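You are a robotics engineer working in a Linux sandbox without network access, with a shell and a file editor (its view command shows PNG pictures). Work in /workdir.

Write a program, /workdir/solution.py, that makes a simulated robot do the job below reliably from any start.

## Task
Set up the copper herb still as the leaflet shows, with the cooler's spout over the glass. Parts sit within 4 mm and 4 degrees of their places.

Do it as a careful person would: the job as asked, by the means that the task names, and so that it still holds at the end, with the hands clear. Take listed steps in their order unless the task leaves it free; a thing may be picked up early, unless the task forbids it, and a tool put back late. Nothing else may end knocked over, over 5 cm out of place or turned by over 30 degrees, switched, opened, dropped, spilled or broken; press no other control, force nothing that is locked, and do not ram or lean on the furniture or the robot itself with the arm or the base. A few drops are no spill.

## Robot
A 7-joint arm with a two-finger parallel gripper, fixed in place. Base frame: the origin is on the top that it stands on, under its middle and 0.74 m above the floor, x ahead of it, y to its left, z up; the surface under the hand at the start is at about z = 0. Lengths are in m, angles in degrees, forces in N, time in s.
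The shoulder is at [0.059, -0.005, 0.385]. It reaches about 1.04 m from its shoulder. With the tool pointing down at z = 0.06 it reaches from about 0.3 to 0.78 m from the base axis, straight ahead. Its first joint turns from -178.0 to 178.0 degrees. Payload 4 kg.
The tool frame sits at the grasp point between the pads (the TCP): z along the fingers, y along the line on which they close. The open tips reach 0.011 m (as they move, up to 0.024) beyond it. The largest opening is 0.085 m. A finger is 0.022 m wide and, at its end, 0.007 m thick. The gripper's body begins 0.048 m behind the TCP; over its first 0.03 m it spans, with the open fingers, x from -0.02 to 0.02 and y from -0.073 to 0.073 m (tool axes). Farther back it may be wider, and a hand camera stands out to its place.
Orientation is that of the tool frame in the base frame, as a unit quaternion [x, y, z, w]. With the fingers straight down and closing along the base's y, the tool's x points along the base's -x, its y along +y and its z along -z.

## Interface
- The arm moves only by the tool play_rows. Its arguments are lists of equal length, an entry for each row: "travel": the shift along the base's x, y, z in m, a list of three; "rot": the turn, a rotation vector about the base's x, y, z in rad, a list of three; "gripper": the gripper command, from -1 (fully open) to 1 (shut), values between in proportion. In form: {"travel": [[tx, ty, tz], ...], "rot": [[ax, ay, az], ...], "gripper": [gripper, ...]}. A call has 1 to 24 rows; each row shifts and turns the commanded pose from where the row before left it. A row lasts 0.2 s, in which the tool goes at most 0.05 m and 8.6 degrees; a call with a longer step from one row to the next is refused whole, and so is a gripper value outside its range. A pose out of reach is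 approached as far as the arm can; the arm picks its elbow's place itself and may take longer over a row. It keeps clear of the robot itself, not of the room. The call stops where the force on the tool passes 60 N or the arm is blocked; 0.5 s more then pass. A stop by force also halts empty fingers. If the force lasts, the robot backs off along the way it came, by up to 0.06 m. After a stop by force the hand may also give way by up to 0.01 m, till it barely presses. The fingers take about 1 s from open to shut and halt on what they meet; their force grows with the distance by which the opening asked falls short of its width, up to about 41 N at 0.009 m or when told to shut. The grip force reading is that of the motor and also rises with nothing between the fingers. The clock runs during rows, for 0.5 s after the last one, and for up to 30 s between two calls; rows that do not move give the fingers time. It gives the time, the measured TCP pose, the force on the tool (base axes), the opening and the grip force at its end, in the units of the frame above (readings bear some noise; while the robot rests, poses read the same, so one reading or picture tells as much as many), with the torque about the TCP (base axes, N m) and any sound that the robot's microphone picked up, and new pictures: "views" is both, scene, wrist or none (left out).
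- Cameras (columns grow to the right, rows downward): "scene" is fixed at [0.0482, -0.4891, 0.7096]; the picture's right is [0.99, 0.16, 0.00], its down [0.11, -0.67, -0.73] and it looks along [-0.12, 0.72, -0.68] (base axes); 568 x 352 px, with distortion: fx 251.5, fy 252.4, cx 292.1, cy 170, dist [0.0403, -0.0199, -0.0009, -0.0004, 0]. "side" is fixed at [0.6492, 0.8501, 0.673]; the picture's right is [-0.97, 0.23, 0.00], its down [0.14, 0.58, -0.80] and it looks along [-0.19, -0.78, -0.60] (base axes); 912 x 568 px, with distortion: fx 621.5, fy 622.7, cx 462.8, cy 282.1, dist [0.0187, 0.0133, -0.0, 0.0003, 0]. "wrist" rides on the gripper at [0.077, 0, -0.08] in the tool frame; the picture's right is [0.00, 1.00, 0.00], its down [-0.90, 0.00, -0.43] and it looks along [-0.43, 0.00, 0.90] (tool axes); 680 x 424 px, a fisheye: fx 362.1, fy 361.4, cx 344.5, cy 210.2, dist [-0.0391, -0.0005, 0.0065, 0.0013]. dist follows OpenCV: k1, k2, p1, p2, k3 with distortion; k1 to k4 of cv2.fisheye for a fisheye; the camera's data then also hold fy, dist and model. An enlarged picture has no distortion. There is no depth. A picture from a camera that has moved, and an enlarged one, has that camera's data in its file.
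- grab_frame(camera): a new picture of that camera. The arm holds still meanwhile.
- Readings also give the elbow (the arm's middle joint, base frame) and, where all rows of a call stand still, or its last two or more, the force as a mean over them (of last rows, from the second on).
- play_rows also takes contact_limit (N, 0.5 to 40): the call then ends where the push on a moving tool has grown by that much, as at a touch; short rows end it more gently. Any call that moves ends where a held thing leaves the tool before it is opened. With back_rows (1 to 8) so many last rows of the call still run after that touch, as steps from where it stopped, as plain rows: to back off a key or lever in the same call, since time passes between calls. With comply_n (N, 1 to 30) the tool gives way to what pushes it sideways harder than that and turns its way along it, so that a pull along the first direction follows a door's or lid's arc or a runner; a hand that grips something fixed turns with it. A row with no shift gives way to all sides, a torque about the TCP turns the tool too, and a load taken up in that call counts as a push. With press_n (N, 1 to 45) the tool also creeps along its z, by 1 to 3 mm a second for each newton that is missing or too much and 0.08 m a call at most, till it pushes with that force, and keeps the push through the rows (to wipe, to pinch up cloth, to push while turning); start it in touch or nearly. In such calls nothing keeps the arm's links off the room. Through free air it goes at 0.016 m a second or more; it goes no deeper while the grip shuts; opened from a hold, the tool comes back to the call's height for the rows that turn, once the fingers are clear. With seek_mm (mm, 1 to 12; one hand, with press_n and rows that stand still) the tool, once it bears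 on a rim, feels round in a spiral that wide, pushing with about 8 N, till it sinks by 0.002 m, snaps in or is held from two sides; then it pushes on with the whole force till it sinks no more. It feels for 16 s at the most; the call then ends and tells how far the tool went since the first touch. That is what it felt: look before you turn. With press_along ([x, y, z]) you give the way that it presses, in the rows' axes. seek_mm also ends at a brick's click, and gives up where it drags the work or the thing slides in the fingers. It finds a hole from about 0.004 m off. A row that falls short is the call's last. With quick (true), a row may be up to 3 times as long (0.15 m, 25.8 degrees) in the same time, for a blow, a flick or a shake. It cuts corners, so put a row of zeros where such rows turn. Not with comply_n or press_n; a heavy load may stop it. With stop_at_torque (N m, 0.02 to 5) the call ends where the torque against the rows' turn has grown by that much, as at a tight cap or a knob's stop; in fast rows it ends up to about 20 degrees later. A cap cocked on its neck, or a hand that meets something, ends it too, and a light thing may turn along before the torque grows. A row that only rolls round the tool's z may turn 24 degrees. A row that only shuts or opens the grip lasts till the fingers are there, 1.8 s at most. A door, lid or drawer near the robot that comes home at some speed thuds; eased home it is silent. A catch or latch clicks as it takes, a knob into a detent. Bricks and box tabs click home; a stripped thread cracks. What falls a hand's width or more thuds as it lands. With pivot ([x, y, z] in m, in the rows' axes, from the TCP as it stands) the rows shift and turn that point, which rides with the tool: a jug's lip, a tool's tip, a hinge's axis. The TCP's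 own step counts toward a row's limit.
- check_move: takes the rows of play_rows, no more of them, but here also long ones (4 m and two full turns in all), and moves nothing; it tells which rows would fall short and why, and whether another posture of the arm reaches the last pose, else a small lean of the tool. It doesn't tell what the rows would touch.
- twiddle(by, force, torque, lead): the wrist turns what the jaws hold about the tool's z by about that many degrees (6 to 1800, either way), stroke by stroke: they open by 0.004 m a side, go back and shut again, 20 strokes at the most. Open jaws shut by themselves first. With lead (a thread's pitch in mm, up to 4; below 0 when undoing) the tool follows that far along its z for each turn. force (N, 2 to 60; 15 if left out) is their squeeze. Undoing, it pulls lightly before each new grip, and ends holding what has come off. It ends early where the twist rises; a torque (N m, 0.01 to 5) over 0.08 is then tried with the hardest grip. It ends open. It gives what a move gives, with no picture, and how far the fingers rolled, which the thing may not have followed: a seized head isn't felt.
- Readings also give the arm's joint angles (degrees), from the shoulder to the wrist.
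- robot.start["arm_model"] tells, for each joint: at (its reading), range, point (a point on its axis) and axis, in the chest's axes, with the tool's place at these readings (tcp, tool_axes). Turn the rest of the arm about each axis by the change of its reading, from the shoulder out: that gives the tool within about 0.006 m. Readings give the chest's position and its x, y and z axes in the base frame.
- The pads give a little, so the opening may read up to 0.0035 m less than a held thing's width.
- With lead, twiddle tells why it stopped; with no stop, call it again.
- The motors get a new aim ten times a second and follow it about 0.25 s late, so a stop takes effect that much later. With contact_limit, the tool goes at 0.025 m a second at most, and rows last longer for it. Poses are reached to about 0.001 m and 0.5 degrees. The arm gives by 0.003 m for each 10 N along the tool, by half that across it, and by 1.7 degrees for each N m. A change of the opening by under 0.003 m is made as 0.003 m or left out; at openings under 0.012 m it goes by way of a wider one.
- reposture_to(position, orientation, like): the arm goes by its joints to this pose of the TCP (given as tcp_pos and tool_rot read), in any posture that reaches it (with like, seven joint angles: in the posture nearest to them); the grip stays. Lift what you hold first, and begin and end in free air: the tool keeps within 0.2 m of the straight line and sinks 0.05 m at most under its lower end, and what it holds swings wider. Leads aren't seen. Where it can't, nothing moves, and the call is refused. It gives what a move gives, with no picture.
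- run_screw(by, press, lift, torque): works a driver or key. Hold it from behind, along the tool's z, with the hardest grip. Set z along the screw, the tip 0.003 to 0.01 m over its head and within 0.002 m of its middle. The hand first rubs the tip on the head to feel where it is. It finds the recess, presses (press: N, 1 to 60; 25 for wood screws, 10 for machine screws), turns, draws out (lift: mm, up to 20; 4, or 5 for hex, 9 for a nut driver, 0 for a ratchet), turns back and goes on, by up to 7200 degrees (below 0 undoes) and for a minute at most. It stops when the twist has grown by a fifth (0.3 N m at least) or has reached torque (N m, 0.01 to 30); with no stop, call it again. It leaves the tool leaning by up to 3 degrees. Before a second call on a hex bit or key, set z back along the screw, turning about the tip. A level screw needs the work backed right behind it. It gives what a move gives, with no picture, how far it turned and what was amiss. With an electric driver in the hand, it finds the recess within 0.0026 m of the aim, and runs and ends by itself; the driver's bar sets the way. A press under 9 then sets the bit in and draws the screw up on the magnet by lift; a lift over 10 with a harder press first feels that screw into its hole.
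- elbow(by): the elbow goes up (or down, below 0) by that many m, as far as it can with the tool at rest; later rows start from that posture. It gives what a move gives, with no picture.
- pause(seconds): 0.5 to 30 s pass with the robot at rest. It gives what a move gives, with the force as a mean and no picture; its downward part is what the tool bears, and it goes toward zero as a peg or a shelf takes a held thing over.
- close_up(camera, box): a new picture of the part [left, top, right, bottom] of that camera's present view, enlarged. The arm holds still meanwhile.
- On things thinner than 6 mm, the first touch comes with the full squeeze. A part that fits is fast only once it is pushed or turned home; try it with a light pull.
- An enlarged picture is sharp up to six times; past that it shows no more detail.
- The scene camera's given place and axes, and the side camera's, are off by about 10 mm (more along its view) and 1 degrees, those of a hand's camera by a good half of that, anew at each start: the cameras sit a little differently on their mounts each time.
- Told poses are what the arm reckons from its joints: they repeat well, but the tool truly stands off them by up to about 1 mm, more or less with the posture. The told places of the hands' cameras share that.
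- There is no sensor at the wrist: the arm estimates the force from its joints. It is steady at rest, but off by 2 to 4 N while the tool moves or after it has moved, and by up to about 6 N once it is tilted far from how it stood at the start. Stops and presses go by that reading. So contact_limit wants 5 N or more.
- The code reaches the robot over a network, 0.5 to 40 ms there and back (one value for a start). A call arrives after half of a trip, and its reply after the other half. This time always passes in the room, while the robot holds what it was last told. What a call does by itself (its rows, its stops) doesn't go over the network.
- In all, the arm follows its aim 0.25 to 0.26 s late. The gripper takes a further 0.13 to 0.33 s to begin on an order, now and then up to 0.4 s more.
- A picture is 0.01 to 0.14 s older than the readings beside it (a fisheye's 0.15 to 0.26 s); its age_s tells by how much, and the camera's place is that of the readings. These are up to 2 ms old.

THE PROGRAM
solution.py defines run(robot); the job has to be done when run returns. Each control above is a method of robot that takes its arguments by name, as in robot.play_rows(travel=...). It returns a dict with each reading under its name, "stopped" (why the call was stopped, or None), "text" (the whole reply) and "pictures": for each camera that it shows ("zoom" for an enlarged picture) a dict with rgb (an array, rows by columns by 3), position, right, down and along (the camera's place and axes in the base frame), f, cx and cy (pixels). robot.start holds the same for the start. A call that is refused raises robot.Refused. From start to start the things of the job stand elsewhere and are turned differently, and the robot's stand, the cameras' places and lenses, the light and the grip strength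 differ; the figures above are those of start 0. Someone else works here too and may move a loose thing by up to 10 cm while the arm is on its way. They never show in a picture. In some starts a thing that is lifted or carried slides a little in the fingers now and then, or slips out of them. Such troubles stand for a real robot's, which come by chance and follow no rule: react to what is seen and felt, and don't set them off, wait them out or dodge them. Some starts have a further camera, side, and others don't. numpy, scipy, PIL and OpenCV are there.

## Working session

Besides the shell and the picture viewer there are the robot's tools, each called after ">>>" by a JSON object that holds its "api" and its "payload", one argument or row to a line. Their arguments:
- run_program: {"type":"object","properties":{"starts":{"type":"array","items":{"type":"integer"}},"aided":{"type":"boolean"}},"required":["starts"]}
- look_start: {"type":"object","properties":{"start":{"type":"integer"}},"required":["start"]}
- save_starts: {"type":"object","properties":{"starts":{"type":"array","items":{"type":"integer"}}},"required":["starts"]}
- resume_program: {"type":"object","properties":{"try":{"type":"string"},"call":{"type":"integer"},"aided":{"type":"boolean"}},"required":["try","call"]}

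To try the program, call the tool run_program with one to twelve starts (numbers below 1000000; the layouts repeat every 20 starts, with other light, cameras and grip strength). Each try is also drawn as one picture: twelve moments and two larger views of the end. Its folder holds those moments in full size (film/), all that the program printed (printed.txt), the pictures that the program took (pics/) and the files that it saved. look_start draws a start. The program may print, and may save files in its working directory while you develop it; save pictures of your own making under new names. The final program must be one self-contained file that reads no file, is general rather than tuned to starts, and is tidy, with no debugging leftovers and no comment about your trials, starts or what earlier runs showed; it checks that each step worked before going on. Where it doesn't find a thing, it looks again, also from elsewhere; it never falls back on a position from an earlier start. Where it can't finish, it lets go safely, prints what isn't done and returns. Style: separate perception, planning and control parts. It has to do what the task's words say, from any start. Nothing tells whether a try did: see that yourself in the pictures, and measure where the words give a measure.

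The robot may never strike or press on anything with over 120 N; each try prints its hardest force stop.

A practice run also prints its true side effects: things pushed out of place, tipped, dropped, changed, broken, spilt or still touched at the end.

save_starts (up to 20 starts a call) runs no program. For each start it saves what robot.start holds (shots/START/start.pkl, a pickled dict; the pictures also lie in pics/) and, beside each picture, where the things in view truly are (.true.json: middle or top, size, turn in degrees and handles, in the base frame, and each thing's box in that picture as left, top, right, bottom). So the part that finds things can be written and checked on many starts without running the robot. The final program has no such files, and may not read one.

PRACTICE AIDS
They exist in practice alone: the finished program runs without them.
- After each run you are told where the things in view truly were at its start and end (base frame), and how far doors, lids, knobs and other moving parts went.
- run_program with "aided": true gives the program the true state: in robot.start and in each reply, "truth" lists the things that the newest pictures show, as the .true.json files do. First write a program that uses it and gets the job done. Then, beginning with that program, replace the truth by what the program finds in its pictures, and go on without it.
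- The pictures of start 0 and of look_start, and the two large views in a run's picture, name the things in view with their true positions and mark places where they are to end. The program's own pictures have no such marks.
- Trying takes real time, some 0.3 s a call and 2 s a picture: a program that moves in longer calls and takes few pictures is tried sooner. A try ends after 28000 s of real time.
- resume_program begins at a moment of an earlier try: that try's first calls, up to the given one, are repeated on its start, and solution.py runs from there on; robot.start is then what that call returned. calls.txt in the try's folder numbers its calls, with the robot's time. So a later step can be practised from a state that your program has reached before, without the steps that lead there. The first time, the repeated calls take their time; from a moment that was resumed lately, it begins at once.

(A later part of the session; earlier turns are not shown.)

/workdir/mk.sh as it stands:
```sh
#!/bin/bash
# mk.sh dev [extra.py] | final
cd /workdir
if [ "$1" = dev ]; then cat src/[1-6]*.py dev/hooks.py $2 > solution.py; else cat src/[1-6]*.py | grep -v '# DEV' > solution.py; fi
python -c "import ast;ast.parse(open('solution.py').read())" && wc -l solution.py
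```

```bash
cd /workdir && cat src/50_arm.py src/60_job.py
```

```text
# ======================================================================================
# Control: the arm
# ======================================================================================

class Trouble(Exception):
    """Something didn't go as planned."""


class Arm:
    """The robot's motions and pictures, with its latest readings."""

    def __init__(self, robot):
        self.robot, self.kinematics, self.asked = robot, Kinematics(robot.start), WIDEST
        self.read(robot.start)
        picture = robot.start["pictures"]["wrist"]
        self.camera = Camera(picture["rgb"])
        self.first_view = self.view_of(picture)

    def read(self, reply):
        self.pose = pose_of(reply["tcp_pos"], Rotation.from_quat(reply["tool_rot"]).as_matrix())
        self.joints, self.width = np.radians(reply["joint angles"]), reply["grip_width"]
        self.force, self.stopped = np.array(reply["wrist_force"]), reply["stopped"]
        self.reply = reply

    def follow(self, poses, **options):
        """Runs through the poses, one to a row; False if the robot stopped on the way."""
        while len(poses):
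            poses = self.kinematics.paced(self.pose, self.joints, poses)
            chain, poses = [self.pose, *poses[:24]], poses[24:]
            travel = [(b[:3, 3] - a[:3, 3]).tolist() for a, b in zip(chain, chain[1:])]
            rot = [rotvec_of(b[:3, :3] @ a[:3, :3].T).tolist() for a, b in zip(chain, chain[1:])]
            self.read(self.robot.play_rows(travel=travel, rot=rot, gripper=[self.command] * len(rot), **options))
            if self.stopped or gap_between(self.pose, chain[-1])[0] > 0.01:
                return False
        return True

    def move(self, poses, **options):
        """Like follow, but the hand has to get to the last pose."""
        if not self.follow(poses, **options):
            raise Trouble(f"the hand didn't get through ({self.stopped or 'out of reach'})")

    @property
    def command(self):
        return 1 - 2 * self.asked / WIDEST

    def jaws(self, width):
        self.asked = float(np.clip(width, 0, WIDEST))
        self.read(self.robot.play_rows(travel=[[0.0] * 3], rot=[[0.0] * 3], gripper=[self.command]))

    def reposture(self, pose, joints):
        try:
            self.read(self.robot.reposture_to(position=pose[:3, 3].tolist(), like=np.degrees(joints).tolist(),
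                                              orientation=Rotation.from_matrix(pose[:3, :3]).as_quat().tolist()))
        except self.robot.Refused:
            log('REFUSED', __import__('sys').exc_info()[1])  # DEV
            return False
        return not self.stopped

    def settle(self, seconds=0.5):
        """Lets the arm come to rest, since a picture is older than the readings beside it."""
        self.read(self.robot.pause(seconds=seconds))

    def view_of(self, picture):
        return View(picture, self.camera, self.pose[:3, 3], self.width)

    def picture(self):
        self.settle()
        return self.view_of(self.robot.grab_frame(camera="wrist")["pictures"]["wrist"])

    def close_up(self, points):
        """An enlarged picture that takes in the points."""
        self.settle()
        size = self.first_view.size
        pixels = np.clip(self.first_view.project(points, self.pose @ self.camera.pose), 0, size)
        middle, half = (pixels.min(axis=0) + pixels.max(axis=0)) / 2, max(np.ptp(pixels, axis=0).max() / 2 + 20, 57)
        box = np.r_[np.maximum(middle - half, 0), np.minimum(middle + half, size)]
        return self.view_of(self.robot.close_up(camera="wrist", box=[int(side) for side in box])["pictures"]["zoom"])


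# ======================================================================================
# Control: finding things
# ======================================================================================

class Scout:
    """Takes the empty hand about, and keeps the scene up to date by what the camera shows."""

    def __init__(self, arm, planner, scene):
        self.arm, self.planner, self.scene = arm, planner, scene

    def travel(self, goal, posture, suits=lambda posture: True):
        """Takes the empty hand to a pose, in about the given posture."""
        arm, planner, relief = self.arm, self.planner, relief_of(self.scene)
        way = planner.passage(arm.pose, arm.joints, goal, relief)
        if not (way.open and planner.kinematics.similar(way.posture, posture) and suits(way.posture)):
            gate = gate_of(goal)
            way = planner.passage(arm.pose, arm.joints, gate, relief)
            arm.follow((way if way.open else planner.passage(arm.pose, arm.joints, gate_of(arm.pose), relief)).poses)
            if arm.pose[2, 3] > SAFE:
                arm.reposture(gate, planner.passage(goal, posture, gate, relief).posture)
            way = planner.passage(arm.pose, arm.joints, goal, relief)
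        if not way.open:
            raise Trouble("the arm finds no way to a place")
        arm.move(way.poses)

    def circle(self, point, distance, count, apart=None, slant=30 * DEG):
        """Yields each time that the camera has come to see a point from another side."""
        eyes, failures = [], 0
        while len(eyes) < count:
            lookout = self.planner.lookout(point, distance, relief_of(self.scene), self.arm.joints, eyes,
                                           self.scene.screens(apart), slant)
            try:
                if not lookout:
                    raise Trouble("there is no place from which to look")
                eyes.append((lookout[0] @ Camera.NOMINAL)[:3, 3])
                self.travel(*lookout)
            except Trouble:
                count, failures = count + 1, failures + 1
                if failures > 2:
                    raise
            else:
                yield

    def look_around(self, spot, count):
        """Pictures of a spot on the table from several sides."""
        return [self.arm.picture() for _ in self.circle(np.r_[spot[:2], 0.03], 0.33, count)]

    def close_ups(self, part, pose, count):
        """Enlarged pictures of a part's place from several sides."""
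        return [self.arm.close_up(apply(pose, part.skin))
                for _ in self.circle(apply(pose, part.centre), 0.3, count, part)]

    def sweep(self, views, variant):
        """Adds pictures of the whole table to the views; the hand stays over what has been seen to be table."""
        shift, twist = (0, 12, -8)[variant % 3] * DEG, (40, -60, 80)[variant % 3] * DEG
        pending = [polar_pose(0.33, bearing * DEG + shift, 0.36, twist * (-1) ** (k + 1), 0, -15 * DEG)
                   for k, bearing in enumerate(range(-90, 91, 30))]
        pending += [polar_pose(0.58, bearing * DEG + shift, 0.34, 0, 0, -35 * DEG) for bearing in range(-75, 76, 25)]
        while True:
            self.scene.top = np.maximum(table_top(views), self.scene.top)
            inner = cv2.erode(self.scene.top, disc(8))
            ready = [k for k, pose in enumerate(pending) if inner[Grid.cells(pose[:3, 3])]]
            if not ready:
                return
            goal = pending.pop(min(ready, key=lambda k: gap_between(self.arm.pose, pending[k])[0]))
            note('survey')  # DEV
            with contextlib.suppress(Trouble):
                self.travel(goal, self.planner.kinematics.postures([goal])[0][0])
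            views.append(self.arm.picture())

    def find_base(self, views):
        """Finds the base and, by close looks at it from three sides, how the camera sits on the hand."""
        scene, camera = self.scene, self.arm.camera
        evidence = Evidence(BASE, views, scene.bodies(), 14)
        for pose in evidence.likely_poses(standing(BASE), np.minimum(scene.floors(), 0), 3):
            mounting = camera.pose
            scene.poses[BASE] = calibrate(views, camera, pose)
            scene.map_clutter(views)
            note('base')  # DEV
            close_ups = self.close_ups(BASE, scene.poses[BASE], 3)
            scene.poses[BASE] = calibrate(views + close_ups, camera, scene.poses[BASE])
            seen = fit(close_ups, BASE, scene.poses[BASE], sliding(1, 0.3))
            report('base', BASE, seen)  # DEV
            if seen.sure:
                return
            camera.pose = mounting
            del scene.poses[BASE]

    def locate(self, part, views, floors, hints=None):
        """Looks for a part in the views, and has a close look where they leave doubt."""
        scene = self.scene
        for seen in itertools.islice(candidates(part, views, floors, scene.bodies(), hints), 4):
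            report('cand', part, seen)  # DEV
            note('near ' + part.name)  # DEV
            if not on_its_feet(seen.pose):
                seen = tumbled_fit(self.close_ups(part, seen.pose, 3), part, seen.pose, scene.screens(), 2)
            elif seen.edges < 0.22 or part is BASE:
                close_ups = self.close_ups(part, seen.pose, 3 if part is BASE else 2)
                seen = fit(close_ups, part, seen.pose, sliding(3), scene.screens())
            report('found', part, seen)  # DEV
            if seen.sure:
                scene.place(part, seen.pose)
                return

    def survey(self):
        """Finds the whole kit, and maps what else stands on the table."""
        scene, views = self.scene, [self.arm.first_view]
        for variant in range(3):
            self.sweep(views, variant)
            if BASE in scene.missing:
                self.find_base(views)
            if BASE not in scene.missing:
                for part in scene.missing:
                    self.locate(part, views, scene.floors())
            if not scene.missing:
                scene.clutter = Clutter(scene.bodies())
                scene.map_clutter(views)
                return
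        raise Trouble("not found: " + ", ".join(part.name for part in scene.missing))

    def search(self, part):
        """Finds a part again that is no longer where it was: first round that place, then all over the table."""
        scene, last = self.scene, self.scene.lost[part]
        hints = [last, scene.drawn_seat(part)] if part in SEATS else None
        note('search ' + part.name)  # DEV
        views = self.look_around(last[:3, 3], 4)
        near = np.linalg.norm((Grid.centres() - last[:3, 3])[..., :2], axis=2) < 0.3
        self.locate(part, views, np.where(near, scene.floors(), -1), hints)
        for variant in range(2):
            if part in scene.missing:
                self.sweep(views, variant)
                self.locate(part, views, scene.floors(), hints)
        if part in scene.missing:
            raise Trouble(f"the {part.name} is not to be found")

    def confirm(self, part, tolerance):
        """Checks by a close-up that a part is about where it is thought to be, and notes where exactly."""
        pose = self.scene.poses[part]
        view = self.arm.close_up(apply(pose, part.skin))
        seen = fit([view], part, pose, freedom((tolerance, tolerance, 0.4), (0, 0, 3)), self.scene.screens(part))
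        report(tag(), part, seen)  # DEV
        if not seen.sure:
            raise Trouble(f"the {part.name} is not where it should be")
        self.scene.poses[part] = seen.pose
        return seen

    def review(self):
        """Checks the still from three sides; what is plainly not in its place counts as lost."""
        scene = self.scene
        parts = [BASE, *filter(scene.in_place, SEATS)]
        points = np.vstack([apply(scene.poses[part], part.skin) for part in parts])
        middle = apply(scene.poses[BASE], (0.08, 0, 0.45 * points[:, 2].max()))
        note('review')  # DEV
        views = [self.arm.close_up(points) for _ in self.circle(middle, 0.36, 3, BASE, 55 * DEG)]
        for part in misplaced(views, parts, scene):
            print(f"The {part.name} seems to be out of place.")
            scene.lose(part)


# ======================================================================================
# Control: moving a part
# ======================================================================================

class Handler:
    """Moves one part, and watches how it lies in the fingers."""
    NUDGES = [size * MM * heading(angle * DEG) for size, angles in (
        (0, (0, 0)), (1.5, (0, 180, 90, 270)), (3.5, (30, 210, 90, 270, 150, 330))) for angle in angles]

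    def __init__(self, scout, part):
        self.scout, self.part = scout, part
        self.arm, self.planner, self.scene = scout.arm, scout.planner, scout.scene
        self.relief = relief_of(self.scene, part)
        self.held, self.gripped, self.lifted = None, None, False

    def take(self, plan):
        """Grips the part; it is looked at from above, between the open fingers and in the grip."""
        arm, scout, part = self.arm, self.scout, self.part
        trial = functools.partial(self.planner.trial, part, plan, relief=self.relief)
        self.scene.poses[part] = plan.here
        arm.jaws(opening_for(part))
        scout.travel(plan.hover, plan.posture, lambda posture: trial(posture) < trial(plan.posture) + 5)
        if trial(arm.joints) >= IMPOSSIBLE:
            raise Trouble(f"the arm has come to the {part.name} in a bad posture")
        note('hover ' + part.name)  # DEV
        pick = scout.confirm(part, 3).pose @ plan.grip
        arm.move(traced([arm.pose, backed(pick, HOVER - 0.015), pick], 0.005, 2 * DEG), contact_limit=10)
        note('open ' + part.name)  # DEV
        scout.confirm(part, 1.5)
        arm.jaws(0)
        if not self.gripping:
            raise Trouble(f"the fingers missed the {part.name}")
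        note('shut ' + part.name)  # DEV
        self.gripped = scout.confirm(part, 1.5)
        self.held = inverse(arm.pose) @ self.gripped.pose

    @property
    def gripping(self):
        return abs(self.arm.width - self.part.width) < min(5 * MM, self.part.width / 2)

    def bear(self, way, **options):
        """Moves the hand with the part in it; False if the robot stopped on the way."""
        arrived, self.lifted = self.arm.follow(way, **options), True
        self.scene.poses[self.part] = self.arm.pose @ self.held
        if "left the tool" in (self.arm.stopped or "") or not self.gripping:
            self.held = None
            raise Trouble(f"the {self.part.name} slipped out of the fingers")
        return arrived

    def check_hold(self):
        """Sees how the part lies in the fingers now, and returns its pose."""
        arm, part = self.arm, self.part
        view = arm.close_up(apply(arm.pose @ self.held, part.skin))
        seen = in_hand(view, part, arm.pose @ self.held, self.scene.screens(part), self.gripped)
        report(tag(), part, seen, inverse(arm.pose @ self.held) @ seen.pose)  # DEV
        if seen.sure:
            self.held = inverse(arm.pose) @ seen.pose
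        self.bear([])
        return self.scene.poses[part]

    def check_base(self):
        """Makes sure that the base hasn't been moved, as far as the camera sees it."""
        scene = self.scene
        seen = fit([self.arm.picture()], BASE, scene.poses[BASE], sliding(1.5, 0.5), scene.screens(BASE))
        report('under', BASE, seen, inverse(scene.poses[BASE]) @ seen.pose)  # DEV
        if seen.points > 80 and not seen.sure:
            scene.lose(BASE)
            raise Trouble("the base is not where it was")

    def carry(self, goals, goal):
        """Brings the part over one of the goals, the given one if it can, and returns that goal."""
        arm, part = self.arm, self.part
        self.bear(straight(arm.pose, shifted(arm.pose, LIFT * EZ), 0.008))
        for _ in range(3):
            delivery = self.planner.delivery(part, self.held, arm.pose, arm.joints, goals, self.relief, goal)
            if not delivery:
                break
            goal, way = delivery
            if not self.bear(way.poses):
                break
            note('above ' + part.name)  # DEV
            if alike(part, self.check_hold(), goals.hovering(goal), 4 * MM, 4 * DEG):
                return goal
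        raise Trouble(f"the arm can't bring the {part.name} to its place")

    def lower(self, goal, depth):
        """Lowers the part till it touches; True if it has then come down to the goal."""
        arm, part, slack = self.arm, self.part, 3 * MM if depth else 15 * MM

        def tool_at(height):
            return shifted(goal, height * EZ) @ inverse(self.held)

        def height_over(pose):
            return apply(pose, part.centre)[2] - apply(goal, part.centre)[2]

        self.bear(straight(arm.pose, tool_at(depth + 12 * MM), 0.004))
        self.bear(straight(arm.pose, tool_at(-slack - 3 * MM), 0.0015), contact_limit=6)
        note('touch ' + part.name)  # DEV
        log('touch', part.name, (arm.pose[:3, 3] - tool_at(0)[:3, 3]) / MM, arm.force, bool(arm.stopped))  # DEV
        if abs(height_over(arm.pose @ self.held)) < slack or abs(height_over(self.check_hold())) < slack:
            return True
        if height_over(arm.pose @ self.held) < 0:
            raise Trouble(f"there is nothing under the {part.name} to bear it")
        return False

    def release(self):
        arm, self.held = self.arm, None
        arm.jaws(max(arm.width, self.part.width + 16 * MM))
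        arm.follow(straight(arm.pose, backed(arm.pose, 0.08), 0.005), contact_limit=15)

    def put(self, goals, goal=None):
        """Sets the held part down at one of the goals; where it catches on a rim, it tries a little aside."""
        for attempt, nudge in enumerate(self.NUDGES):
            goal = self.carry(goals, goal)
            if attempt < 2 and BASE in self.scene.poses:
                self.check_base()
            if self.lower(shifted(goal, nudge), goals.depth):
                self.scene.poses[self.part] = goal
                return self.release()
        raise Trouble(f"the {self.part.name} doesn't go down into its place")

    def refuges(self, origin):
        """Yields places to set the part down: upright on the table, where it came from, or on its side."""
        spots = functools.partial(table_goals, self.part, near=self.arm.pose[:3, 3], scene=self.scene, relief=self.relief)
        if self.part is not PIPE:
            yield spots([0])
        yield seat_goals(self.part, origin)
        yield spots([self.part.tilts[0], -self.part.tilts[0]])

    def let_go(self, origin):
        """Frees the hand after a setback; what it still holds is set down first."""
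        arm, self.relief = self.arm, relief_of(self.scene, self.part)
        for goals in self.refuges(origin):
            if self.held is None:
                break
            with contextlib.suppress(Trouble):
                return self.put(goals)
        arm.settle(2)
        if arm.asked == 0 and arm.width > 3 * MM and self.lifted:
            arm.follow(straight(arm.pose, shifted(arm.pose, -arm.pose[2, 3] * EZ), 0.003), contact_limit=6)
        self.release()
        arm.settle(3)


# ======================================================================================
# Control: the job
# ======================================================================================

class Job:
    """Sets the parts in their seats in the leaflet's order, and makes good what goes wrong on the way."""
    STEPS, SETBACKS = 50, 12

    def __init__(self, robot):
        self.arm, self.scene = Arm(robot), Scene()
        self.planner = Planner(self.arm.kinematics)
        self.scout = Scout(self.arm, self.planner, self.scene)
        self.review_due = False

    @property
    def undone(self):
        return [part for part in SEATS if not self.scene.in_place(part)]

    def plan(self, part, to_seat):
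        """A plan for a part; where room seems scarce, the camera first looks round it."""
        scene = self.scene
        plan = self.planner.next_move(part, scene, self.arm.joints, to_seat)
        if not plan or plan.cost > 15:
            note('tight ' + part.name)  # DEV
            log('tight', part.name, plan and round(plan.cost, 1))  # DEV
            scene.map_clutter(self.scout.look_around(scene.poses[part][:3, 3], 3))
            plan = self.planner.next_move(part, scene, self.arm.joints, to_seat)
        if not plan:
            raise Trouble(f"the arm finds no way to move the {part.name}")
        log('plan', part.name, 'cost %.1f depth %.0f lean %.0f>%.0f tool %.0f>%.0f' % (plan.cost, plan.goals.depth / MM, lean_of(plan.here) / DEG, lean_of(plan.goal) / DEG, 180 - lean_of(plan.here @ plan.grip) / DEG, 180 - lean_of(plan.goal @ plan.grip) / DEG))  # DEV
        return plan

    def move(self, part, to_seat):
        """Takes a part to its seat, or to a spot on the table, and checks that it has got there."""
        plan, scene = self.plan(part, to_seat), self.scene
        handler = Handler(self.scout, part)
        setattr(self, 'handler', handler)  # DEV
        try:
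            handler.take(plan)
            handler.put(plan.goals, plan.goal)
        except Trouble:
            handler.let_go(plan.here)
            self.planner.mishaps += [plan.pick, plan.goal @ plan.grip][:1 + handler.lifted]
            self.review_due |= handler.lifted
            scene.lose(part)
            raise
        try:
            note('done ' + part.name)  # DEV
            seated = scene.in_place(part)
            self.scout.confirm(part, 1.5 if seated else 3)
            if seated and not scene.in_place(part):
                raise Trouble(f"the {part.name} sits off its place")
        except Trouble:
            scene.lose(part)
            raise
        self.review_due |= not self.undone

    def step(self):
        """Does the next thing that is needed."""
        scene = self.scene
        if scene.missing:
            self.scout.search(scene.missing[0])
        elif self.review_due:
            self.scout.review()
            self.review_due = False
        else:
            in_the_way = scene.on_top_of(self.undone[0])
            self.move((in_the_way or self.undone)[0], to_seat=not in_the_way)

    def run(self):
        self.scout.survey()
        setbacks = 0
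        for _ in range(self.STEPS):
            if not (self.undone or self.review_due) or setbacks > self.SETBACKS:
                return
            try:
                self.step()
            except Trouble as trouble:
                print(f"Setback: {trouble}.")
                setbacks += 1


def run(robot):
    job = Job(robot)
    try:
        job.run()
    except Trouble as trouble:
        print(f"Giving up: {trouble}.")
    if job.undone:
        print("Not in place:", ", ".join(part.name for part in job.undone))
    else:
        print("The still is set up.")
```

```bash
cd /workdir && cat src/32_maps.py src/30_views.py
```

```text
# ======================================================================================
# Perception: maps of the table from several pictures
# ======================================================================================

TALLEST = 0.28  # of what may stand on the table
WALL = 1.0      # the height that the room beyond the table is given


class Grid:
    """Square cells over the table; rows run along x and columns along y."""
    CELL, CORNER, SHAPE = 5 * MM, np.array([-0.4, -1.15]), (320, 460)

    @classmethod
    def cells(cls, points):
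        index = np.clip((points[..., :2] - cls.CORNER) / cls.CELL + 0.5, 0, np.array(cls.SHAPE) - 1).astype(int)
        return index[..., 0], index[..., 1]

    @classmethod
    @functools.lru_cache(maxsize=None)
    def centres(cls, merge=1):
        ticks = [(np.arange(count // merge) + 0.5) * merge - 0.5 for count in cls.SHAPE]
        flat = np.stack(np.meshgrid(*ticks, indexing="ij"), axis=-1) * cls.CELL + cls.CORNER
        return np.dstack([flat, np.zeros(flat.shape[:2])])

    @classmethod
    def laid_flat(cls, view, image, z):
        """An image of a view as it falls on the level plane at a height."""
        pixels = cv2.resize(view.project(cls.centres(4) + z * EZ).astype(np.float32), cls.SHAPE[::-1])
        return cv2.remap(image, pixels, None, cv2.INTER_LINEAR)

    @classmethod
    def heights(cls, bodies):
        """How high the bodies, a list of (part, pose), stand over each cell."""
        heights = np.zeros(cls.SHAPE, np.float32)
        for part, pose in bodies:
            points = apply(pose, part.skin)
            np.maximum.at(heights, cls.cells(points), points[:, 2])
        return heights


def table_top(views):
    """The cells of the table that the robot stands on, as far as the views show it."""
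    wood = sum(Grid.laid_flat(view, view.bare & view.open_mask, 0) for view in views) > 0
    wood = cv2.morphologyEx(wood.astype(np.uint8), cv2.MORPH_CLOSE, disc(3))
    wood = cv2.morphologyEx(wood, cv2.MORPH_OPEN, disc(4))
    _, labels, stats, _ = cv2.connectedComponentsWithStats(wood)
    near = np.linalg.norm(Grid.centres() - SHOULDER, axis=2) < 0.55
    stretches = [label for label in np.unique(labels[near]) if label and stats[label, cv2.CC_STAT_AREA] > 400]
    corners = np.vstack([np.argwhere(np.isin(labels, stretches)), Grid.cells(SHOULDER)])
    return cv2.fillConvexPoly(np.zeros_like(wood), cv2.convexHull(corners[:, ::-1].astype(np.int32)), 1)


class Clutter:
    """Where things other than the kit may stand: in the room that no view has seen through."""
    LEVELS = np.arange(0, TALLEST, 0.02)

    def __init__(self, bodies):
        self.clear, self.screened, self.blocked = np.zeros((3, len(self.LEVELS), *Grid.SHAPE), np.uint8)
        self.pallor, self.samples = np.zeros((2, *Grid.SHAPE), np.float32)
        self.by_the_kit = cv2.dilate(Grid.heights(bodies), disc(22)) > 0

    def add(self, views, bodies):
        """Takes in views, with the known bodies as they stood then; behind these a view tells nothing."""
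        self.clear[:2] |= cv2.dilate(Grid.heights(bodies), disc(2)) > 0
        for view in views:
            telling = cv2.morphologyEx(np.uint8(view.materials.max(axis=2) > 0.15), cv2.MORPH_OPEN, disc(1))
            tops = cv2.dilate(view.silhouette([(part.solids, pose) for part, pose in bodies]) * telling, disc(11))
            bare, known = cv2.erode(view.bare, disc(1)) > 0, tops > 0
            wood = np.float32(cv2.erode(view.bare, disc(2)) & view.open_mask)
            pallor = view.pallor(wood) * wood
            for k, z in enumerate(self.LEVELS):
                kinds = np.dstack([bare | known & (tops < z + 0.03), known, ~bare & ~known]) * view.open_mask[..., None]
                for layers, seen in zip((self.clear, self.screened, self.blocked), cv2.split(Grid.laid_flat(view, kinds, z))):
                    layers[k] |= seen
                if z < 0.13:
                    self.pallor += Grid.laid_flat(view, pallor, z)
                    self.samples += Grid.laid_flat(view, wood, z)

    def clear_vessels(self):
        """Cells round those over which the wood looks pale from all sides; shadows rule out those by the kit."""
        pallor, samples = (cv2.GaussianBlur(total, (0, 0), 3) for total in (self.pallor, self.samples))
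        return cv2.dilate(np.uint8((pallor > 0.031 * (samples + 1.4)) & ~self.by_the_kit), disc(14))

    def heights(self, top):
        heights, filled = np.float32(0.16) * self.clear_vessels(), np.ones(Grid.SHAPE, np.uint8)
        off_robot = cv2.dilate(Grid.heights([(PEDESTAL, np.eye(4))]), disc(4)) == 0
        for z, doubtful in zip(self.LEVELS, (self.clear == 0) & (self.blocked >= self.screened) & off_robot):
            filled = cv2.morphologyEx(cv2.dilate(filled, disc(1)) * doubtful, cv2.MORPH_OPEN, disc(2))
            if z > 0.03:
                heights = np.maximum(heights, np.float32(min(1.3 * z + 0.02, TALLEST)) * filled)
        return np.where(cv2.dilate(top, disc(10)), heights, np.float32(WALL))


class Evidence:
    """For each small cube over the table, the share of the views that show each of a part's materials at it."""
    LAYER = 10 * MM

    def __init__(self, part, views, bodies, layers):
        """What known bodies of the part's material cover in a view counts as not seen."""
        self.part, materials = part, [material for material, _ in part.marks]
        ignored = [(other.solids, pose) for other, pose in bodies if materials[0] in dict(other.marks)]
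        masks = [np.float32(view.beside(ignored)) for view in views]
        images = [view.materials * mask[..., None] for view, mask in zip(views, masks)]
        self.shares = np.zeros((len(materials), layers, *Grid.SHAPE), np.float32)
        for layer in range(layers):
            seen, shown = (sum(Grid.laid_flat(*pair, (layer + 0.5) * self.LAYER) for pair in zip(views, stack))
                           for stack in (masks, images))
            self.shares[:, layer] = shown.transpose(2, 0, 1)[materials] / np.maximum(seen, 1.5)

    def probes(self, attitude):
        """(material, weight, points) by which a pose is rated: its colours show, and stop short round it."""
        marks = [points for _, points in self.part.marks]
        halo = apply(inverse(attitude), halo_of(apply(attitude, marks[0])))
        return [(0, -1, halo), *zip(range(2), (1, 0.4), marks)]

    def index(self, points):
        row, column = np.moveaxis(np.round(points[..., :2] / Grid.CELL).astype(int), -1, 0)
        return (np.maximum(points[..., 2] / self.LAYER, 0).astype(int) * Grid.SHAPE[0] + row) * Grid.SHAPE[1] + column

    def likely_poses(self, attitudes, floors, count, angle=25 * DEG):
        """The best poses; floors tells how high over each cell the part may lie (below 0: not)."""
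        near = cv2.dilate(np.uint8(self.shares[0].max(axis=0) > 0.3), disc(10)) > 0
        levels = np.arange(self.shares.shape[1] - 9) * self.LAYER
        cubes, found, best = np.flatnonzero(near & (levels[:, None, None] <= floors)), [], []
        layer, cell = np.divmod(cubes, near.size)
        origins = Grid.centres().reshape(-1, 3)[cell] + np.outer(levels[layer], EZ)
        for attitude in attitudes if len(cubes) else ():
            score = sum(weight * self.shares[k].take(cubes[:, None] + self.index(apply(attitude, points)),
                                                     mode="clip").mean(axis=1)
                        for k, weight, points in self.probes(attitude))
            found += [(score[k], attitude, k) for k in np.argsort(-score)[:max(4000 // len(attitudes), 20)]]
        for score, attitude, k in sorted(found, key=lambda entry: -entry[0]):
            if len(best) == count or score < 0.1:
                break
            pose = shifted(attitude, origins[k])
            if not any(alike(self.part, pose, other, 25 * MM, angle) for other in best):
                best.append(pose)
        return best

    def rate(self, poses):
        """The scores of a stack of poses of about one attitude."""
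        return sum(weight * self.shares[k].take(self.index(placed(poses, points) - Grid.centres()[0, 0]), mode="clip")
                   .mean(axis=1) for k, weight, points in self.probes(poses[0]))

    def climb(self, pose):
        """The best pose that is reached from a given one by small steps of any kind."""
        random, poses, pivot = np.random.default_rng(0), pose[None], self.part.centre
        for size in np.linspace(1, 0.2, 12):
            steps = np.tile(np.eye(4), (300, 1, 1))
            steps[1:, :3, :3] = Rotation.from_rotvec(random.normal(0, size * 8 * DEG, (299, 3))).as_matrix()
            steps[1:, :3, 3] = random.normal(0, size * 4 * MM, (299, 3)) + pivot - steps[1:, :3, :3] @ pivot
            poses = np.resize(poses, steps.shape) @ steps
            poses = poses[np.argsort(-self.rate(poses))[:10]]
        return poses[0]


def halo_of(points):
    """Points a little outside the widest outline of a cloud, seen from above."""
    corners = points[cv2.convexHull(np.float32(points[:, :2]), returnPoints=False)[:, 0]]
    rim = np.vstack([line_points(a, b, 12 * MM) for a, b in zip(corners, np.roll(corners, -1, axis=0))])
    return rim + 12 * MM * np.cross(unit(np.roll(rim, -1, axis=0) - np.roll(rim, 1, axis=0)), EZ)


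def alike(part, a, b, distance, angle):
    """Whether two poses of a part are the same to within a distance and an angle."""
    apart = np.linalg.norm(apply(a, part.centre) - apply(b, part.centre))
    return apart < distance and (lean_of(inverse(a) @ b) if part.round else gap_between(a, b)[1]) < angle


def on_its_feet(pose):
    return lean_of(pose) < 1 * DEG and abs(pose[2, 3]) < 3 * MM


def has_fallen(pose):
    return lean_of(pose) > 40 * DEG


def standing(part):
    """The attitudes in which a part stands upright on the table, or the pipe on its rest."""
    return [upright(0, 0, 0, yaw) for yaw in np.arange(0, 1 if part.round else 360, 6) * DEG]


def laid(part, tilt, yaw):
    """A part's attitude at a tilt, with its middle over the origin and its lowest point on the table."""
    rotation = turn(yaw * EZ) @ turn(tilt * (EY if part.round else EX))
    return pose_of(-(rotation @ part.centre) * (1, 1, 0) - (part.skin @ rotation[2]).min() * EZ, rotation)


def lying(part, tilts, step):
    """The attitudes of a part at these tilts, about a step apart (degrees)."""
    return [laid(part, tilt, yaw) for tilt in np.radians(tilts)
            for yaw in np.arange(0, 360, step / max(abs(np.sin(tilt)), 1e-3) if part.round else step) * DEG]


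def with_spout(views, pose, others):
    """The cooler's pose, turned about its axis till the spout lies on copper."""
    turns = [pose @ upright(0, 0, 0, yaw) for yaw in np.arange(0, 360, 3) * DEG]
    points = np.array([apply(turned_pose, along(SPOUT_PATH)[1:]) for turned_pose in turns])
    shown, seen = np.zeros((2, len(turns)))
    for view in views:
        pixels = view.project(points)
        free = view.read(view.beside([(CAN.solids, pose)]), pixels) > 0
        free &= ~hidden(points.reshape(-1, 3), view.eye, others).reshape(free.shape)
        shown += np.sum(view.read(view.materials[..., COPPER], pixels) * free, axis=1)
        seen += free.sum(axis=1)
    share = ndimage.uniform_filter1d(shown / (seen + 3), 3, mode="wrap")
    return turns[share.argmax()]


def tumbled_fit(views, part, pose, others, size):
    """A fit with all freedom, of about a size (mm); a pose that is all but upright is made so."""
    for share in (size, 0.4 * size):
        seen = fit(views, part, pose, tumbling(share, 2 * share), others)
        pose = seen.pose
    if apply(pose, part.skin)[:, 2].min() < -5 * MM or part is STAND and lean_of(pose) > 135 * DEG:
        return Sighting(pose)
    if lean_of(pose) < 2 * DEG:
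        centre = apply(pose, part.centre)
        seen.pose = turned(pose, np.cross(pose[:3, 2], EZ), centre)
    return seen


def candidates(part, views, floors, bodies, hints=None):
    """Sightings of a part apart from the known bodies, the likeliest first.

    The part stands on the table, unless there are hints: poses from which it may have fallen.
    """
    shape = CAN if part is COOLER else part
    others = [(other.solids, pose) for other, pose in bodies]
    evidence, table = Evidence(shape, views, bodies, 34 if hints else 14), np.minimum(floors, 0)

    def merit(seen):
        upright_bonus = 1.1 if lean_of(seen.pose) < 2 * DEG else 1
        return upright_bonus * seen.edges * np.sqrt(max(evidence.rate(seen.pose[None])[0], 0.01))

    poses = evidence.likely_poses(standing(shape), table, 4)
    if hints:
        poses += hints + evidence.likely_poses(lying(shape, shape.tilts, 12 if shape.round else 6), table, 60, 10 * DEG)
    found = sorted((fit(views, shape, pose, sliding(5, 4), others) for pose in poses), key=merit, reverse=True)
    if hints and found[0].edges < 0.27:
        attitudes = lying(shape, np.arange(0, 181, 30), 30) if shape.round else lying(shape, range(-150, 151, 30), 10)
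        poses = hints + [seen.pose for seen in found[:3]] + evidence.likely_poses(attitudes, floors, 30)
        found += [tumbled_fit(views, shape, pose if shape.round else evidence.climb(pose), others, 3) for pose in poses]
        found.sort(key=merit, reverse=True)
    DEBUG and print('     ', part.name, len(found), [(round(float(merit(seen)), 2), round(float(seen.edges), 2), round(seen.colour, 2), round(lean_of(seen.pose) / DEG)) for seen in found[:5]])  # DEV
    for k, seen in enumerate(found):
        repeated = any(alike(shape, seen.pose, other.pose, 6 * MM, 12 * DEG) for other in found[:k])
        if seen.edges > 0.08 and seen.colour > 0.25 and not repeated:
            if part is COOLER:
                pose = with_spout(views, seen.pose, others)
                seen = fit(views, part, pose, freedom((0.5, 0.5, 0), (0, 0, 2), pose[:3, :3]), others, pose[:3, 3])
            yield seen


def in_hand(view, part, pose, others, gripped):
    """A held part, which may have slid or swung from this pose; gripped is its sighting as the fingers shut."""
    axes, pinch = view.tool[:3, :3], apply(view.tool, (tip_reach(part.width) - 12 * MM) * EZ)
    fall = unit(axes[:, 1] * axes[2, 1] - EZ)
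    twists = np.vstack([freedom((1.5, 0.3, 1), (2, 2.2, 1), axes), freedom((0, 0, 0), (0, 0, 4), pose[:3, :3]),
                        np.r_[4 * MM * fall, 0, 0, 0]])
    kept, seen = (fit([view], part, pose, share * twists, others, pinch) for share in (0.1, 1))
    DEBUG and log('   hand kept %.0f free %.0f clarity %.0f' % (kept.weight, seen.weight, gripped.weight), (apply(seen.pose, part.centre) - apply(pose, part.centre)) / MM, rotvec_of(seen.pose[:3, :3] @ pose[:3, :3].T) / DEG)  # DEV
    if kept.weight > 0.9 * seen.weight:
        seen = kept
    else:
        seen = max(seen, fit([view], part, seen.pose, twists, others, pinch), key=lambda s: s.weight)
    if seen.weight < 0.85 * gripped.weight:
        starts = [shifted(pose, drop * MM * fall) @ upright(0, 0, 0, yaw * DEG)
                  for drop in (6, 12) for yaw in ((0,) if part.round else (-10, 0, 10))]
        swung = [turned(pose, swing * DEG * axes[:, 1], pinch) for swing in range(-64, 65, 8)]
        starts += [start for start in swung if apply(start, part.centre)[2] < apply(pose, part.centre)[2] - 1 * MM]
        other = max((fit([view], part, start, twists, others, pinch) for start in starts), key=lambda s: s.weight)
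        if other.sure and other.weight > 1.3 * seen.weight and other.edges > min(0.8 * gripped.edges, 0.3):
            seen = other
    return seen


def misplaced(views, parts, scene):
    """Yields those of the still's parts that the views show to be off their places."""
    vouched = set()
    for part in reversed(parts):
        pose = scene.poses[part]
        seen = fit(views, part, pose, tumbling(1.5, 1.5), scene.screens(part))
        report('review', part, seen, inverse(pose) @ seen.pose)  # DEV
        if part in vouched or seen.sure and alike(part, seen.pose, pose, 3 * MM, 3 * DEG):
            vouched.update(SEATS[part].bearers if part in SEATS else ())
        elif seen.points > 150:
            yield part


class Scene:
    """What is known of the table: its extent, where the parts are and how high other things stand."""

    def __init__(self):
        self.poses, self.lost = {PEDESTAL: np.eye(4)}, {}
        self.top, self.clutter = np.zeros(Grid.SHAPE, np.uint8), Clutter([])
        self.clutter_heights = np.full(Grid.SHAPE, TALLEST, np.float32)

    @property
    def missing(self):
        return [part for part in (BASE, POT, DOME, COOLER, PIPE, STAND, BASKET, BURNER, GLASS) if part not in self.poses]

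    def bodies(self, apart=None):
        return [(part, pose) for part, pose in self.poses.items() if part is not apart]

    def screens(self, apart=None):
        return [(part.solids, pose) for part, pose in self.bodies(apart)]

    def map_clutter(self, views):
        self.clutter.add(views, self.bodies())
        self.clutter_heights = self.clutter.heights(self.top)

    def floors(self):
        """How high over each cell a part may have come to rest; below 0 off the table."""
        return np.where(self.top, cv2.dilate(Grid.heights(self.bodies()), disc(6)), -1)

    def place(self, part, pose):
        """Notes where a part has been found; what sat on the base is taken to have gone along with it."""
        if part is BASE:
            self.poses[BASE] = self.lost[BASE]
            for rider in list(filter(self.in_place, SEATS)):
                self.poses[rider] = pose @ inverse(self.lost[BASE]) @ self.poses[rider]
        if part is PIPE and on_its_feet(pose):
            self.poses[REST] = pose
        self.poses[part] = pose

    def lose(self, part):
        if part in self.poses:
            self.lost[part] = self.poses.pop(part)

    def drawn_seat(self, part):
        """Where a part belongs, going by the base alone."""
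        return self.poses[BASE] @ upright(SEATS[part].x * MM, 0, SEATS[part].z * MM)

    def seat(self, part):
        """Where a part belongs, going by the parts that it rests on."""
        if not SEATS[part].bearers:
            return self.drawn_seat(part)
        centres = np.array([self.poses[bearer][:2, 3] for bearer in SEATS[part].bearers])
        return upright(*centres.mean(axis=0), SEATS[part].z * MM, np.arctan2(*(centres[-1] - centres[0])[::-1]))

    def in_place(self, part):
        return (BASE in self.poses and part in self.poses and all(map(self.in_place, SEATS[part].bearers))
                and alike(part, self.poses[part], self.seat(part), 3 * MM, 3 * DEG))

    def on_top_of(self, part):
        """The parts that sit on or over a part's seat, the uppermost first."""
        under = {part}
        for other, seat in SEATS.items():
            if under & {*seat.bearers, *seat.covers}:
                under.add(other)
        return [other for other in reversed(SEATS) if other in under - {part} and other in self.poses
                and alike(other, self.poses[other], self.drawn_seat(other), 25 * MM, 45 * DEG)]


# ======================================================================================
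# Perception: pictures and their colours
# ======================================================================================

def ramp(x, low, high):
    return np.clip((x - low) / (high - low), 0, 1)


def disc(radius):
    return cv2.getStructuringElement(cv2.MORPH_ELLIPSE, (2 * radius + 1,) * 2)


def widely_blurred(image):
    small = cv2.resize(image, None, fx=1 / 8, fy=1 / 8, interpolation=cv2.INTER_AREA)
    return cv2.resize(cv2.GaussianBlur(small, (0, 0), 6), image.shape[::-1])


def hues_of(rgb):
    """Redness, goldenness and lightness, mixed so that shade changes the first two little."""
    r, g, b = cv2.split(np.log(cv2.GaussianBlur(rgb.astype(np.float32), (0, 0), 0.8) + 10))
    light = (r + g + b) / 3
    return np.dstack([r - g - 0.35 * (g - b), g - b + 0.3 * (light - 5), light])


def roughness_of(light):
    return cv2.GaussianBlur(np.abs(light - cv2.GaussianBlur(light, (0, 0), 2.5)), (0, 0), 3)


@functools.lru_cache(maxsize=500)
def coarse_surface(solid):
    return solid.surface(10 * MM)


class Camera:
    """The hand camera: how it truly sits in the tool frame, and the hues in which it shows wood."""
    PITCH = np.arcsin(0.43)
    NOMINAL = pose_of((0.0768, 0, -0.08), np.column_stack([
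        EY, (-np.cos(PITCH), 0, -np.sin(PITCH)), (-np.sin(PITCH), 0, np.cos(PITCH))]))
    TOLERANCE = np.array([6 * MM] * 3 + [0.6 * DEG] * 3)

    def __init__(self, table_picture):
        self.pose = self.NOMINAL
        hues = hues_of(table_picture)
        smooth = hues[(roughness_of(hues[..., 2]) < 0.03) & (np.abs(hues[..., 0]) < 0.12) & (hues[..., 2] > 4.2)]
        gold = np.percentile(smooth[:, 1], 90)
        for _ in range(5):
            self.wood = np.median(smooth[np.abs(smooth[:, 1] - gold) < 0.06], axis=0)
            gold = self.wood[1]

    def adjust(self, step):
        self.pose = self.pose @ pose_of(step[:3], turn(step[3:]))


class View:
    """A picture of the hand camera, fisheye or enlarged, with the hand as it stood."""

    def __init__(self, picture, camera, tcp, opening):
        self.rgb, self.camera, self.opening = picture["rgb"], camera, opening
        axes = Rotation.from_matrix(np.column_stack([picture[name] for name in ("right", "down", "along")]))
        self.tool = pose_of(tcp, axes.as_matrix() @ Camera.NOMINAL[:3, :3].T)
        self.focal = np.array([picture["f"], picture.get("fy", picture["f"])])
        self.middle = np.array([picture["cx"], picture["cy"]])
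        self.bend = np.array(picture["dist"]) if picture.get("model") == "fisheye" else None
        self.size = np.array(self.rgb.shape[1::-1])
        self.masks = {}

    @property
    def pose(self):
        return self.tool @ self.camera.pose

    @property
    def eye(self):
        return self.pose[:3, 3]

    def project(self, points, pose=None):
        p = apply(inverse(self.pose if pose is None else pose), points)
        if self.bend is None:
            scale = 1 / np.maximum(p[..., 2], 1e-3)
        else:
            radius = np.maximum(np.hypot(p[..., 0], p[..., 1]), 1e-9)
            angle = np.minimum(np.arctan2(radius, p[..., 2]), 1.3)
            scale = angle * np.polyval(np.r_[self.bend[::-1], 1], angle ** 2) / radius
        return p[..., :2] * scale[..., None] * self.focal + self.middle

    def silhouette(self, bodies):
        """Where the bodies, a list of (solids, pose), stand in the picture, as the heights of their solids' tops."""
        clouds = [apply(pose, coarse_surface(solid)) for solids, pose in bodies for solid in solids]
        tops = np.zeros(self.rgb.shape[:2], np.float32)
        for points in sorted(clouds, key=lambda points: points[:, 2].max()):
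            hull = cv2.convexHull(np.round(self.project(points)).astype(np.int32))
            cv2.fillConvexPoly(tops, hull, max(points[:, 2].max(), 1 * MM))
        return tops

    def beside(self, bodies):
        """Where the picture shows the world and none of the bodies."""
        return self.open_mask * (cv2.dilate(self.silhouette(bodies), disc(2)) == 0)

    @property
    def open_mask(self):
        """Where the picture shows the world and not the hand or the lens's rim."""
        key = np.round(self.camera.pose / (2 * MM))[:3, 3].tobytes()
        if key not in self.masks:
            hand = finger_solids(self.opening) + linkage_solids(self.opening)
            mask = np.uint8(self.silhouette([(hand, self.tool)]) == 0)
            if self.bend is not None:
                mask &= cv2.circle(np.zeros_like(mask), self.middle.astype(int), int(self.focal[0]), 1, -1)
            self.masks = {key: cv2.erode(mask, disc(4), borderValue=0)}
        return self.masks[key]

    def read(self, image, pixels):
        """An image's values at the pixels; those beyond it read as its border."""
        index = np.clip(np.round(pixels), 0, self.size - 1).astype(int)
        return image[index[..., 1], index[..., 0]]

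    def shows(self, points):
        return self.read(self.open_mask, self.project(points)) > 0

    def tones(self):
        """The colours on a scale on which edges in shadow count like edges in the light."""
        return cv2.GaussianBlur(np.log(self.rgb.astype(np.float32) + 30), (0, 0), 0.7)

    @property
    def hues(self):
        return hues_of(self.rgb) - self.camera.wood

    def materials(self):
        """How much each pixel looks like copper, brass, green and iron."""
        red, gold, light = cv2.split(self.hues)
        yellow = gold - 0.3 * light
        copper = ramp(red + 0.06 * np.minimum(light, 0), 0.09, 0.2)
        green = ramp(-red - 0.35 * np.maximum(yellow, 0) + 0.25 * np.minimum(yellow, 0), 0.0, 0.09)
        green *= ramp(-red, 0.04, 0.1) * ramp(red, -0.72, -0.58)
        brass = ramp(gold, 0.15, 0.35) * (1 - copper) * (1 - green)
        iron = ramp(-gold, 0.27, 0.4) * ramp(-light, 0.0, 0.35) * (1 - copper)
        return np.dstack([copper, brass, green, iron])

    def bare(self):
        """Where the picture shows the bare table."""
        red, gold, light = cv2.split(self.hues)
        wood = (red > -0.08) & (red < 0.08 + 0.05 * ramp(-light, 0, 0.5)) & (np.abs(gold - 0.025) < 0.125)
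        wood &= (light > -1.2) & (roughness_of(light) < 0.035)
        return cv2.morphologyEx(wood.astype(np.uint8), cv2.MORPH_OPEN, disc(3))

    def pallor(self, wood):
        """How much less golden each pixel is than the wood round it, as it is behind a clear thing."""
        gold, weight = cv2.GaussianBlur(self.hues[..., 1], (0, 0), 1.5), wood
        for _ in range(3):
            usual = widely_blurred(gold * weight) / (widely_blurred(weight) + 1e-6)
            weight = wood * (gold > usual - 0.025)
        return np.float32(np.clip(usual - gold, -0.03, 0.08))
```

```bash
cd /workdir && rm -rf src_ctx7 && cp -r src src_ctx7 && ./mk.sh final
```

```text
2089 solution.py
```

>>> {"api": "run_program", "payload": {
  "starts": [75,76,89]
}}

```text
start 75: the program ran to its end; ended at 553 s after 289 calls; force stops 0; side effects: none; picture: runs/026_start75/film.png
truly, at the start (base frame, m): still base middle [0.338, -0.135, 0.058], turned -96.0 degrees; spirit burner middle [0.26, 0.082, 0.02], turned -97.0 degrees; iron pot stand middle [0.208, 0.188, 0.029], turned -70.0 degrees; copper still pot middle [0.428, 0.178, 0.047], turned -55.0 degrees; herb basket middle [0.296, 0.273, 0.022], turned -172.0 degrees; copper onion dome middle [0.756, -0.256, 0.044], turned 164.0 degrees; liqueur glass middle [0.582, 0.075, 0.034], turned -8.0 degrees; copper cooler middle [0.634, -0.174, 0.053], turned 93.0 degrees; swan neck pipe middle [0.539, -0.024, 0.074], turned -33.0 degrees; leaflet middle [0.715, 0.191, 0.133], turned -46.0 degrees; wicker basket middle [0.354, 0.509, 0.065], turned -43.0 degrees; pipe rest middle [0.539, -0.024, 0.04], turned -33.0 degrees
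truly, at the end (base frame, m): still base middle [0.338, -0.135, 0.058], turned -96.0 degrees; spirit burner middle [0.347, -0.047, 0.035], turned 2.0 degrees; iron pot stand middle [0.347, -0.045, 0.044], turned -136.0 degrees; copper still pot middle [0.347, -0.044, 0.113], turned -70.0 degrees; herb basket middle [0.347, -0.044, 0.154], turned -172.0 degrees; copper onion dome middle [0.346, -0.044, 0.21], turned -76.0 degrees; liqueur glass middle [0.328, -0.247, 0.049], turned 2.0 degrees; copper cooler middle [0.333, -0.2, 0.153], turned -95.0 degrees; swan neck pipe middle [0.34, -0.112, 0.249], turned -95.0 degrees
Setback: the dome is not where it should be.
The still is set up.

start 76: the program ran to its end; ended at 425 s after 239 calls; force stops 0; side effects: none; picture: runs/026_start76/film.png
truly, at the start (base frame, m): still base middle [0.567, 0.154, 0.058], turned 97.0 degrees; spirit burner middle [0.368, 0.163, 0.02], turned 161.0 degrees; iron pot stand middle [0.182, 0.274, 0.029], turned -93.0 degrees; copper still pot middle [0.323, 0.387, 0.047], turned -175.0 degrees; herb basket middle [0.191, 0.406, 0.022], turned -21.0 degrees; copper onion dome middle [0.858, 0.218, 0.044], turned -21.0 degrees; liqueur glass middle [0.741, 0.254, 0.034], turned 13.0 degrees; copper cooler middle [0.691, 0.445, 0.053], turned 95.0 degrees; swan neck pipe middle [0.533, 0.4, 0.074], turned 13.0 degrees; ball of twine middle [0.01, 0.38, 0.035], turned 0.0 degrees; pipe rest middle [0.533, 0.4, 0.04], turned 13.0 degrees; wicker basket middle [0.09, 0.61, 0.065], turned 2.0 degrees
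truly, at the end (base frame, m): still base middle [0.567, 0.154, 0.058], turned 97.0 degrees; spirit burner middle [0.579, 0.064, 0.035], turned -147.0 degrees; iron pot stand middle [0.578, 0.065, 0.044], turned 166.0 degrees; copper still pot middle [0.579, 0.064, 0.113], turned 140.0 degrees; herb basket middle [0.579, 0.065, 0.154], turned 99.0 degrees; copper onion dome middle [0.579, 0.065, 0.21], turned 24.0 degrees; liqueur glass middle [0.553, 0.266, 0.049], turned -40.0 degrees; copper cooler middle [0.56, 0.219, 0.153], turned 97.0 degrees; swan neck pipe middle [0.571, 0.132, 0.249], turned 97.0 degrees
The still is set up.

start 89: the program ran to its end; ended at 772 s after 469 calls; force stops 0; side effects: none; picture: runs/026_start89/film.png
truly, at the start (base frame, m): still base middle [0.339, 0.139, 0.058], turned 150.0 degrees; spirit burner middle [0.423, 0.269, 0.02], turned 4.0 degrees; iron pot stand middle [0.742, 0.22, 0.029], turned -133.0 degrees; copper still pot middle [0.614, 0.136, 0.047], turned -158.0 degrees; herb basket middle [0.645, 0.346, 0.022], turned -139.0 degrees; copper onion dome middle [0.199, -0.04, 0.044], turned 126.0 degrees; liqueur glass middle [0.285, -0.261, 0.034], turned 61.0 degrees; copper cooler middle [0.342, -0.136, 0.053], turned 133.0 degrees; swan neck pipe middle [0.5, -0.028, 0.074], turned -123.0 degrees; pipe rest middle [0.5, -0.028, 0.04], turned -123.0 degrees; leaflet middle [0.642, -0.145, 0.133], turned -136.0 degrees
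truly, at the end (base frame, m): still base middle [0.339, 0.139, 0.058], turned 150.0 degrees; spirit burner middle [0.418, 0.092, 0.035], turned -11.0 degrees; iron pot stand middle [0.417, 0.093, 0.044], turned 153.0 degrees; copper still pot middle [0.417, 0.093, 0.113], turned -143.0 degrees; herb basket middle [0.417, 0.094, 0.154], turned 146.0 degrees; copper onion dome middle [0.417, 0.093, 0.21], turned 95.0 degrees; liqueur glass middle [0.243, 0.195, 0.049], turned 135.0 degrees; copper cooler middle [0.283, 0.171, 0.153], turned 151.0 degrees; swan neck pipe middle [0.359, 0.127, 0.249], turned 149.0 degrees; pipe rest middle [0.5, -0.03, 0.04], turned -122.0 degrees
Setback: the arm has come to the pipe in a bad posture.
Setback: the pipe doesn't go down into its place.
The still is set up.
```

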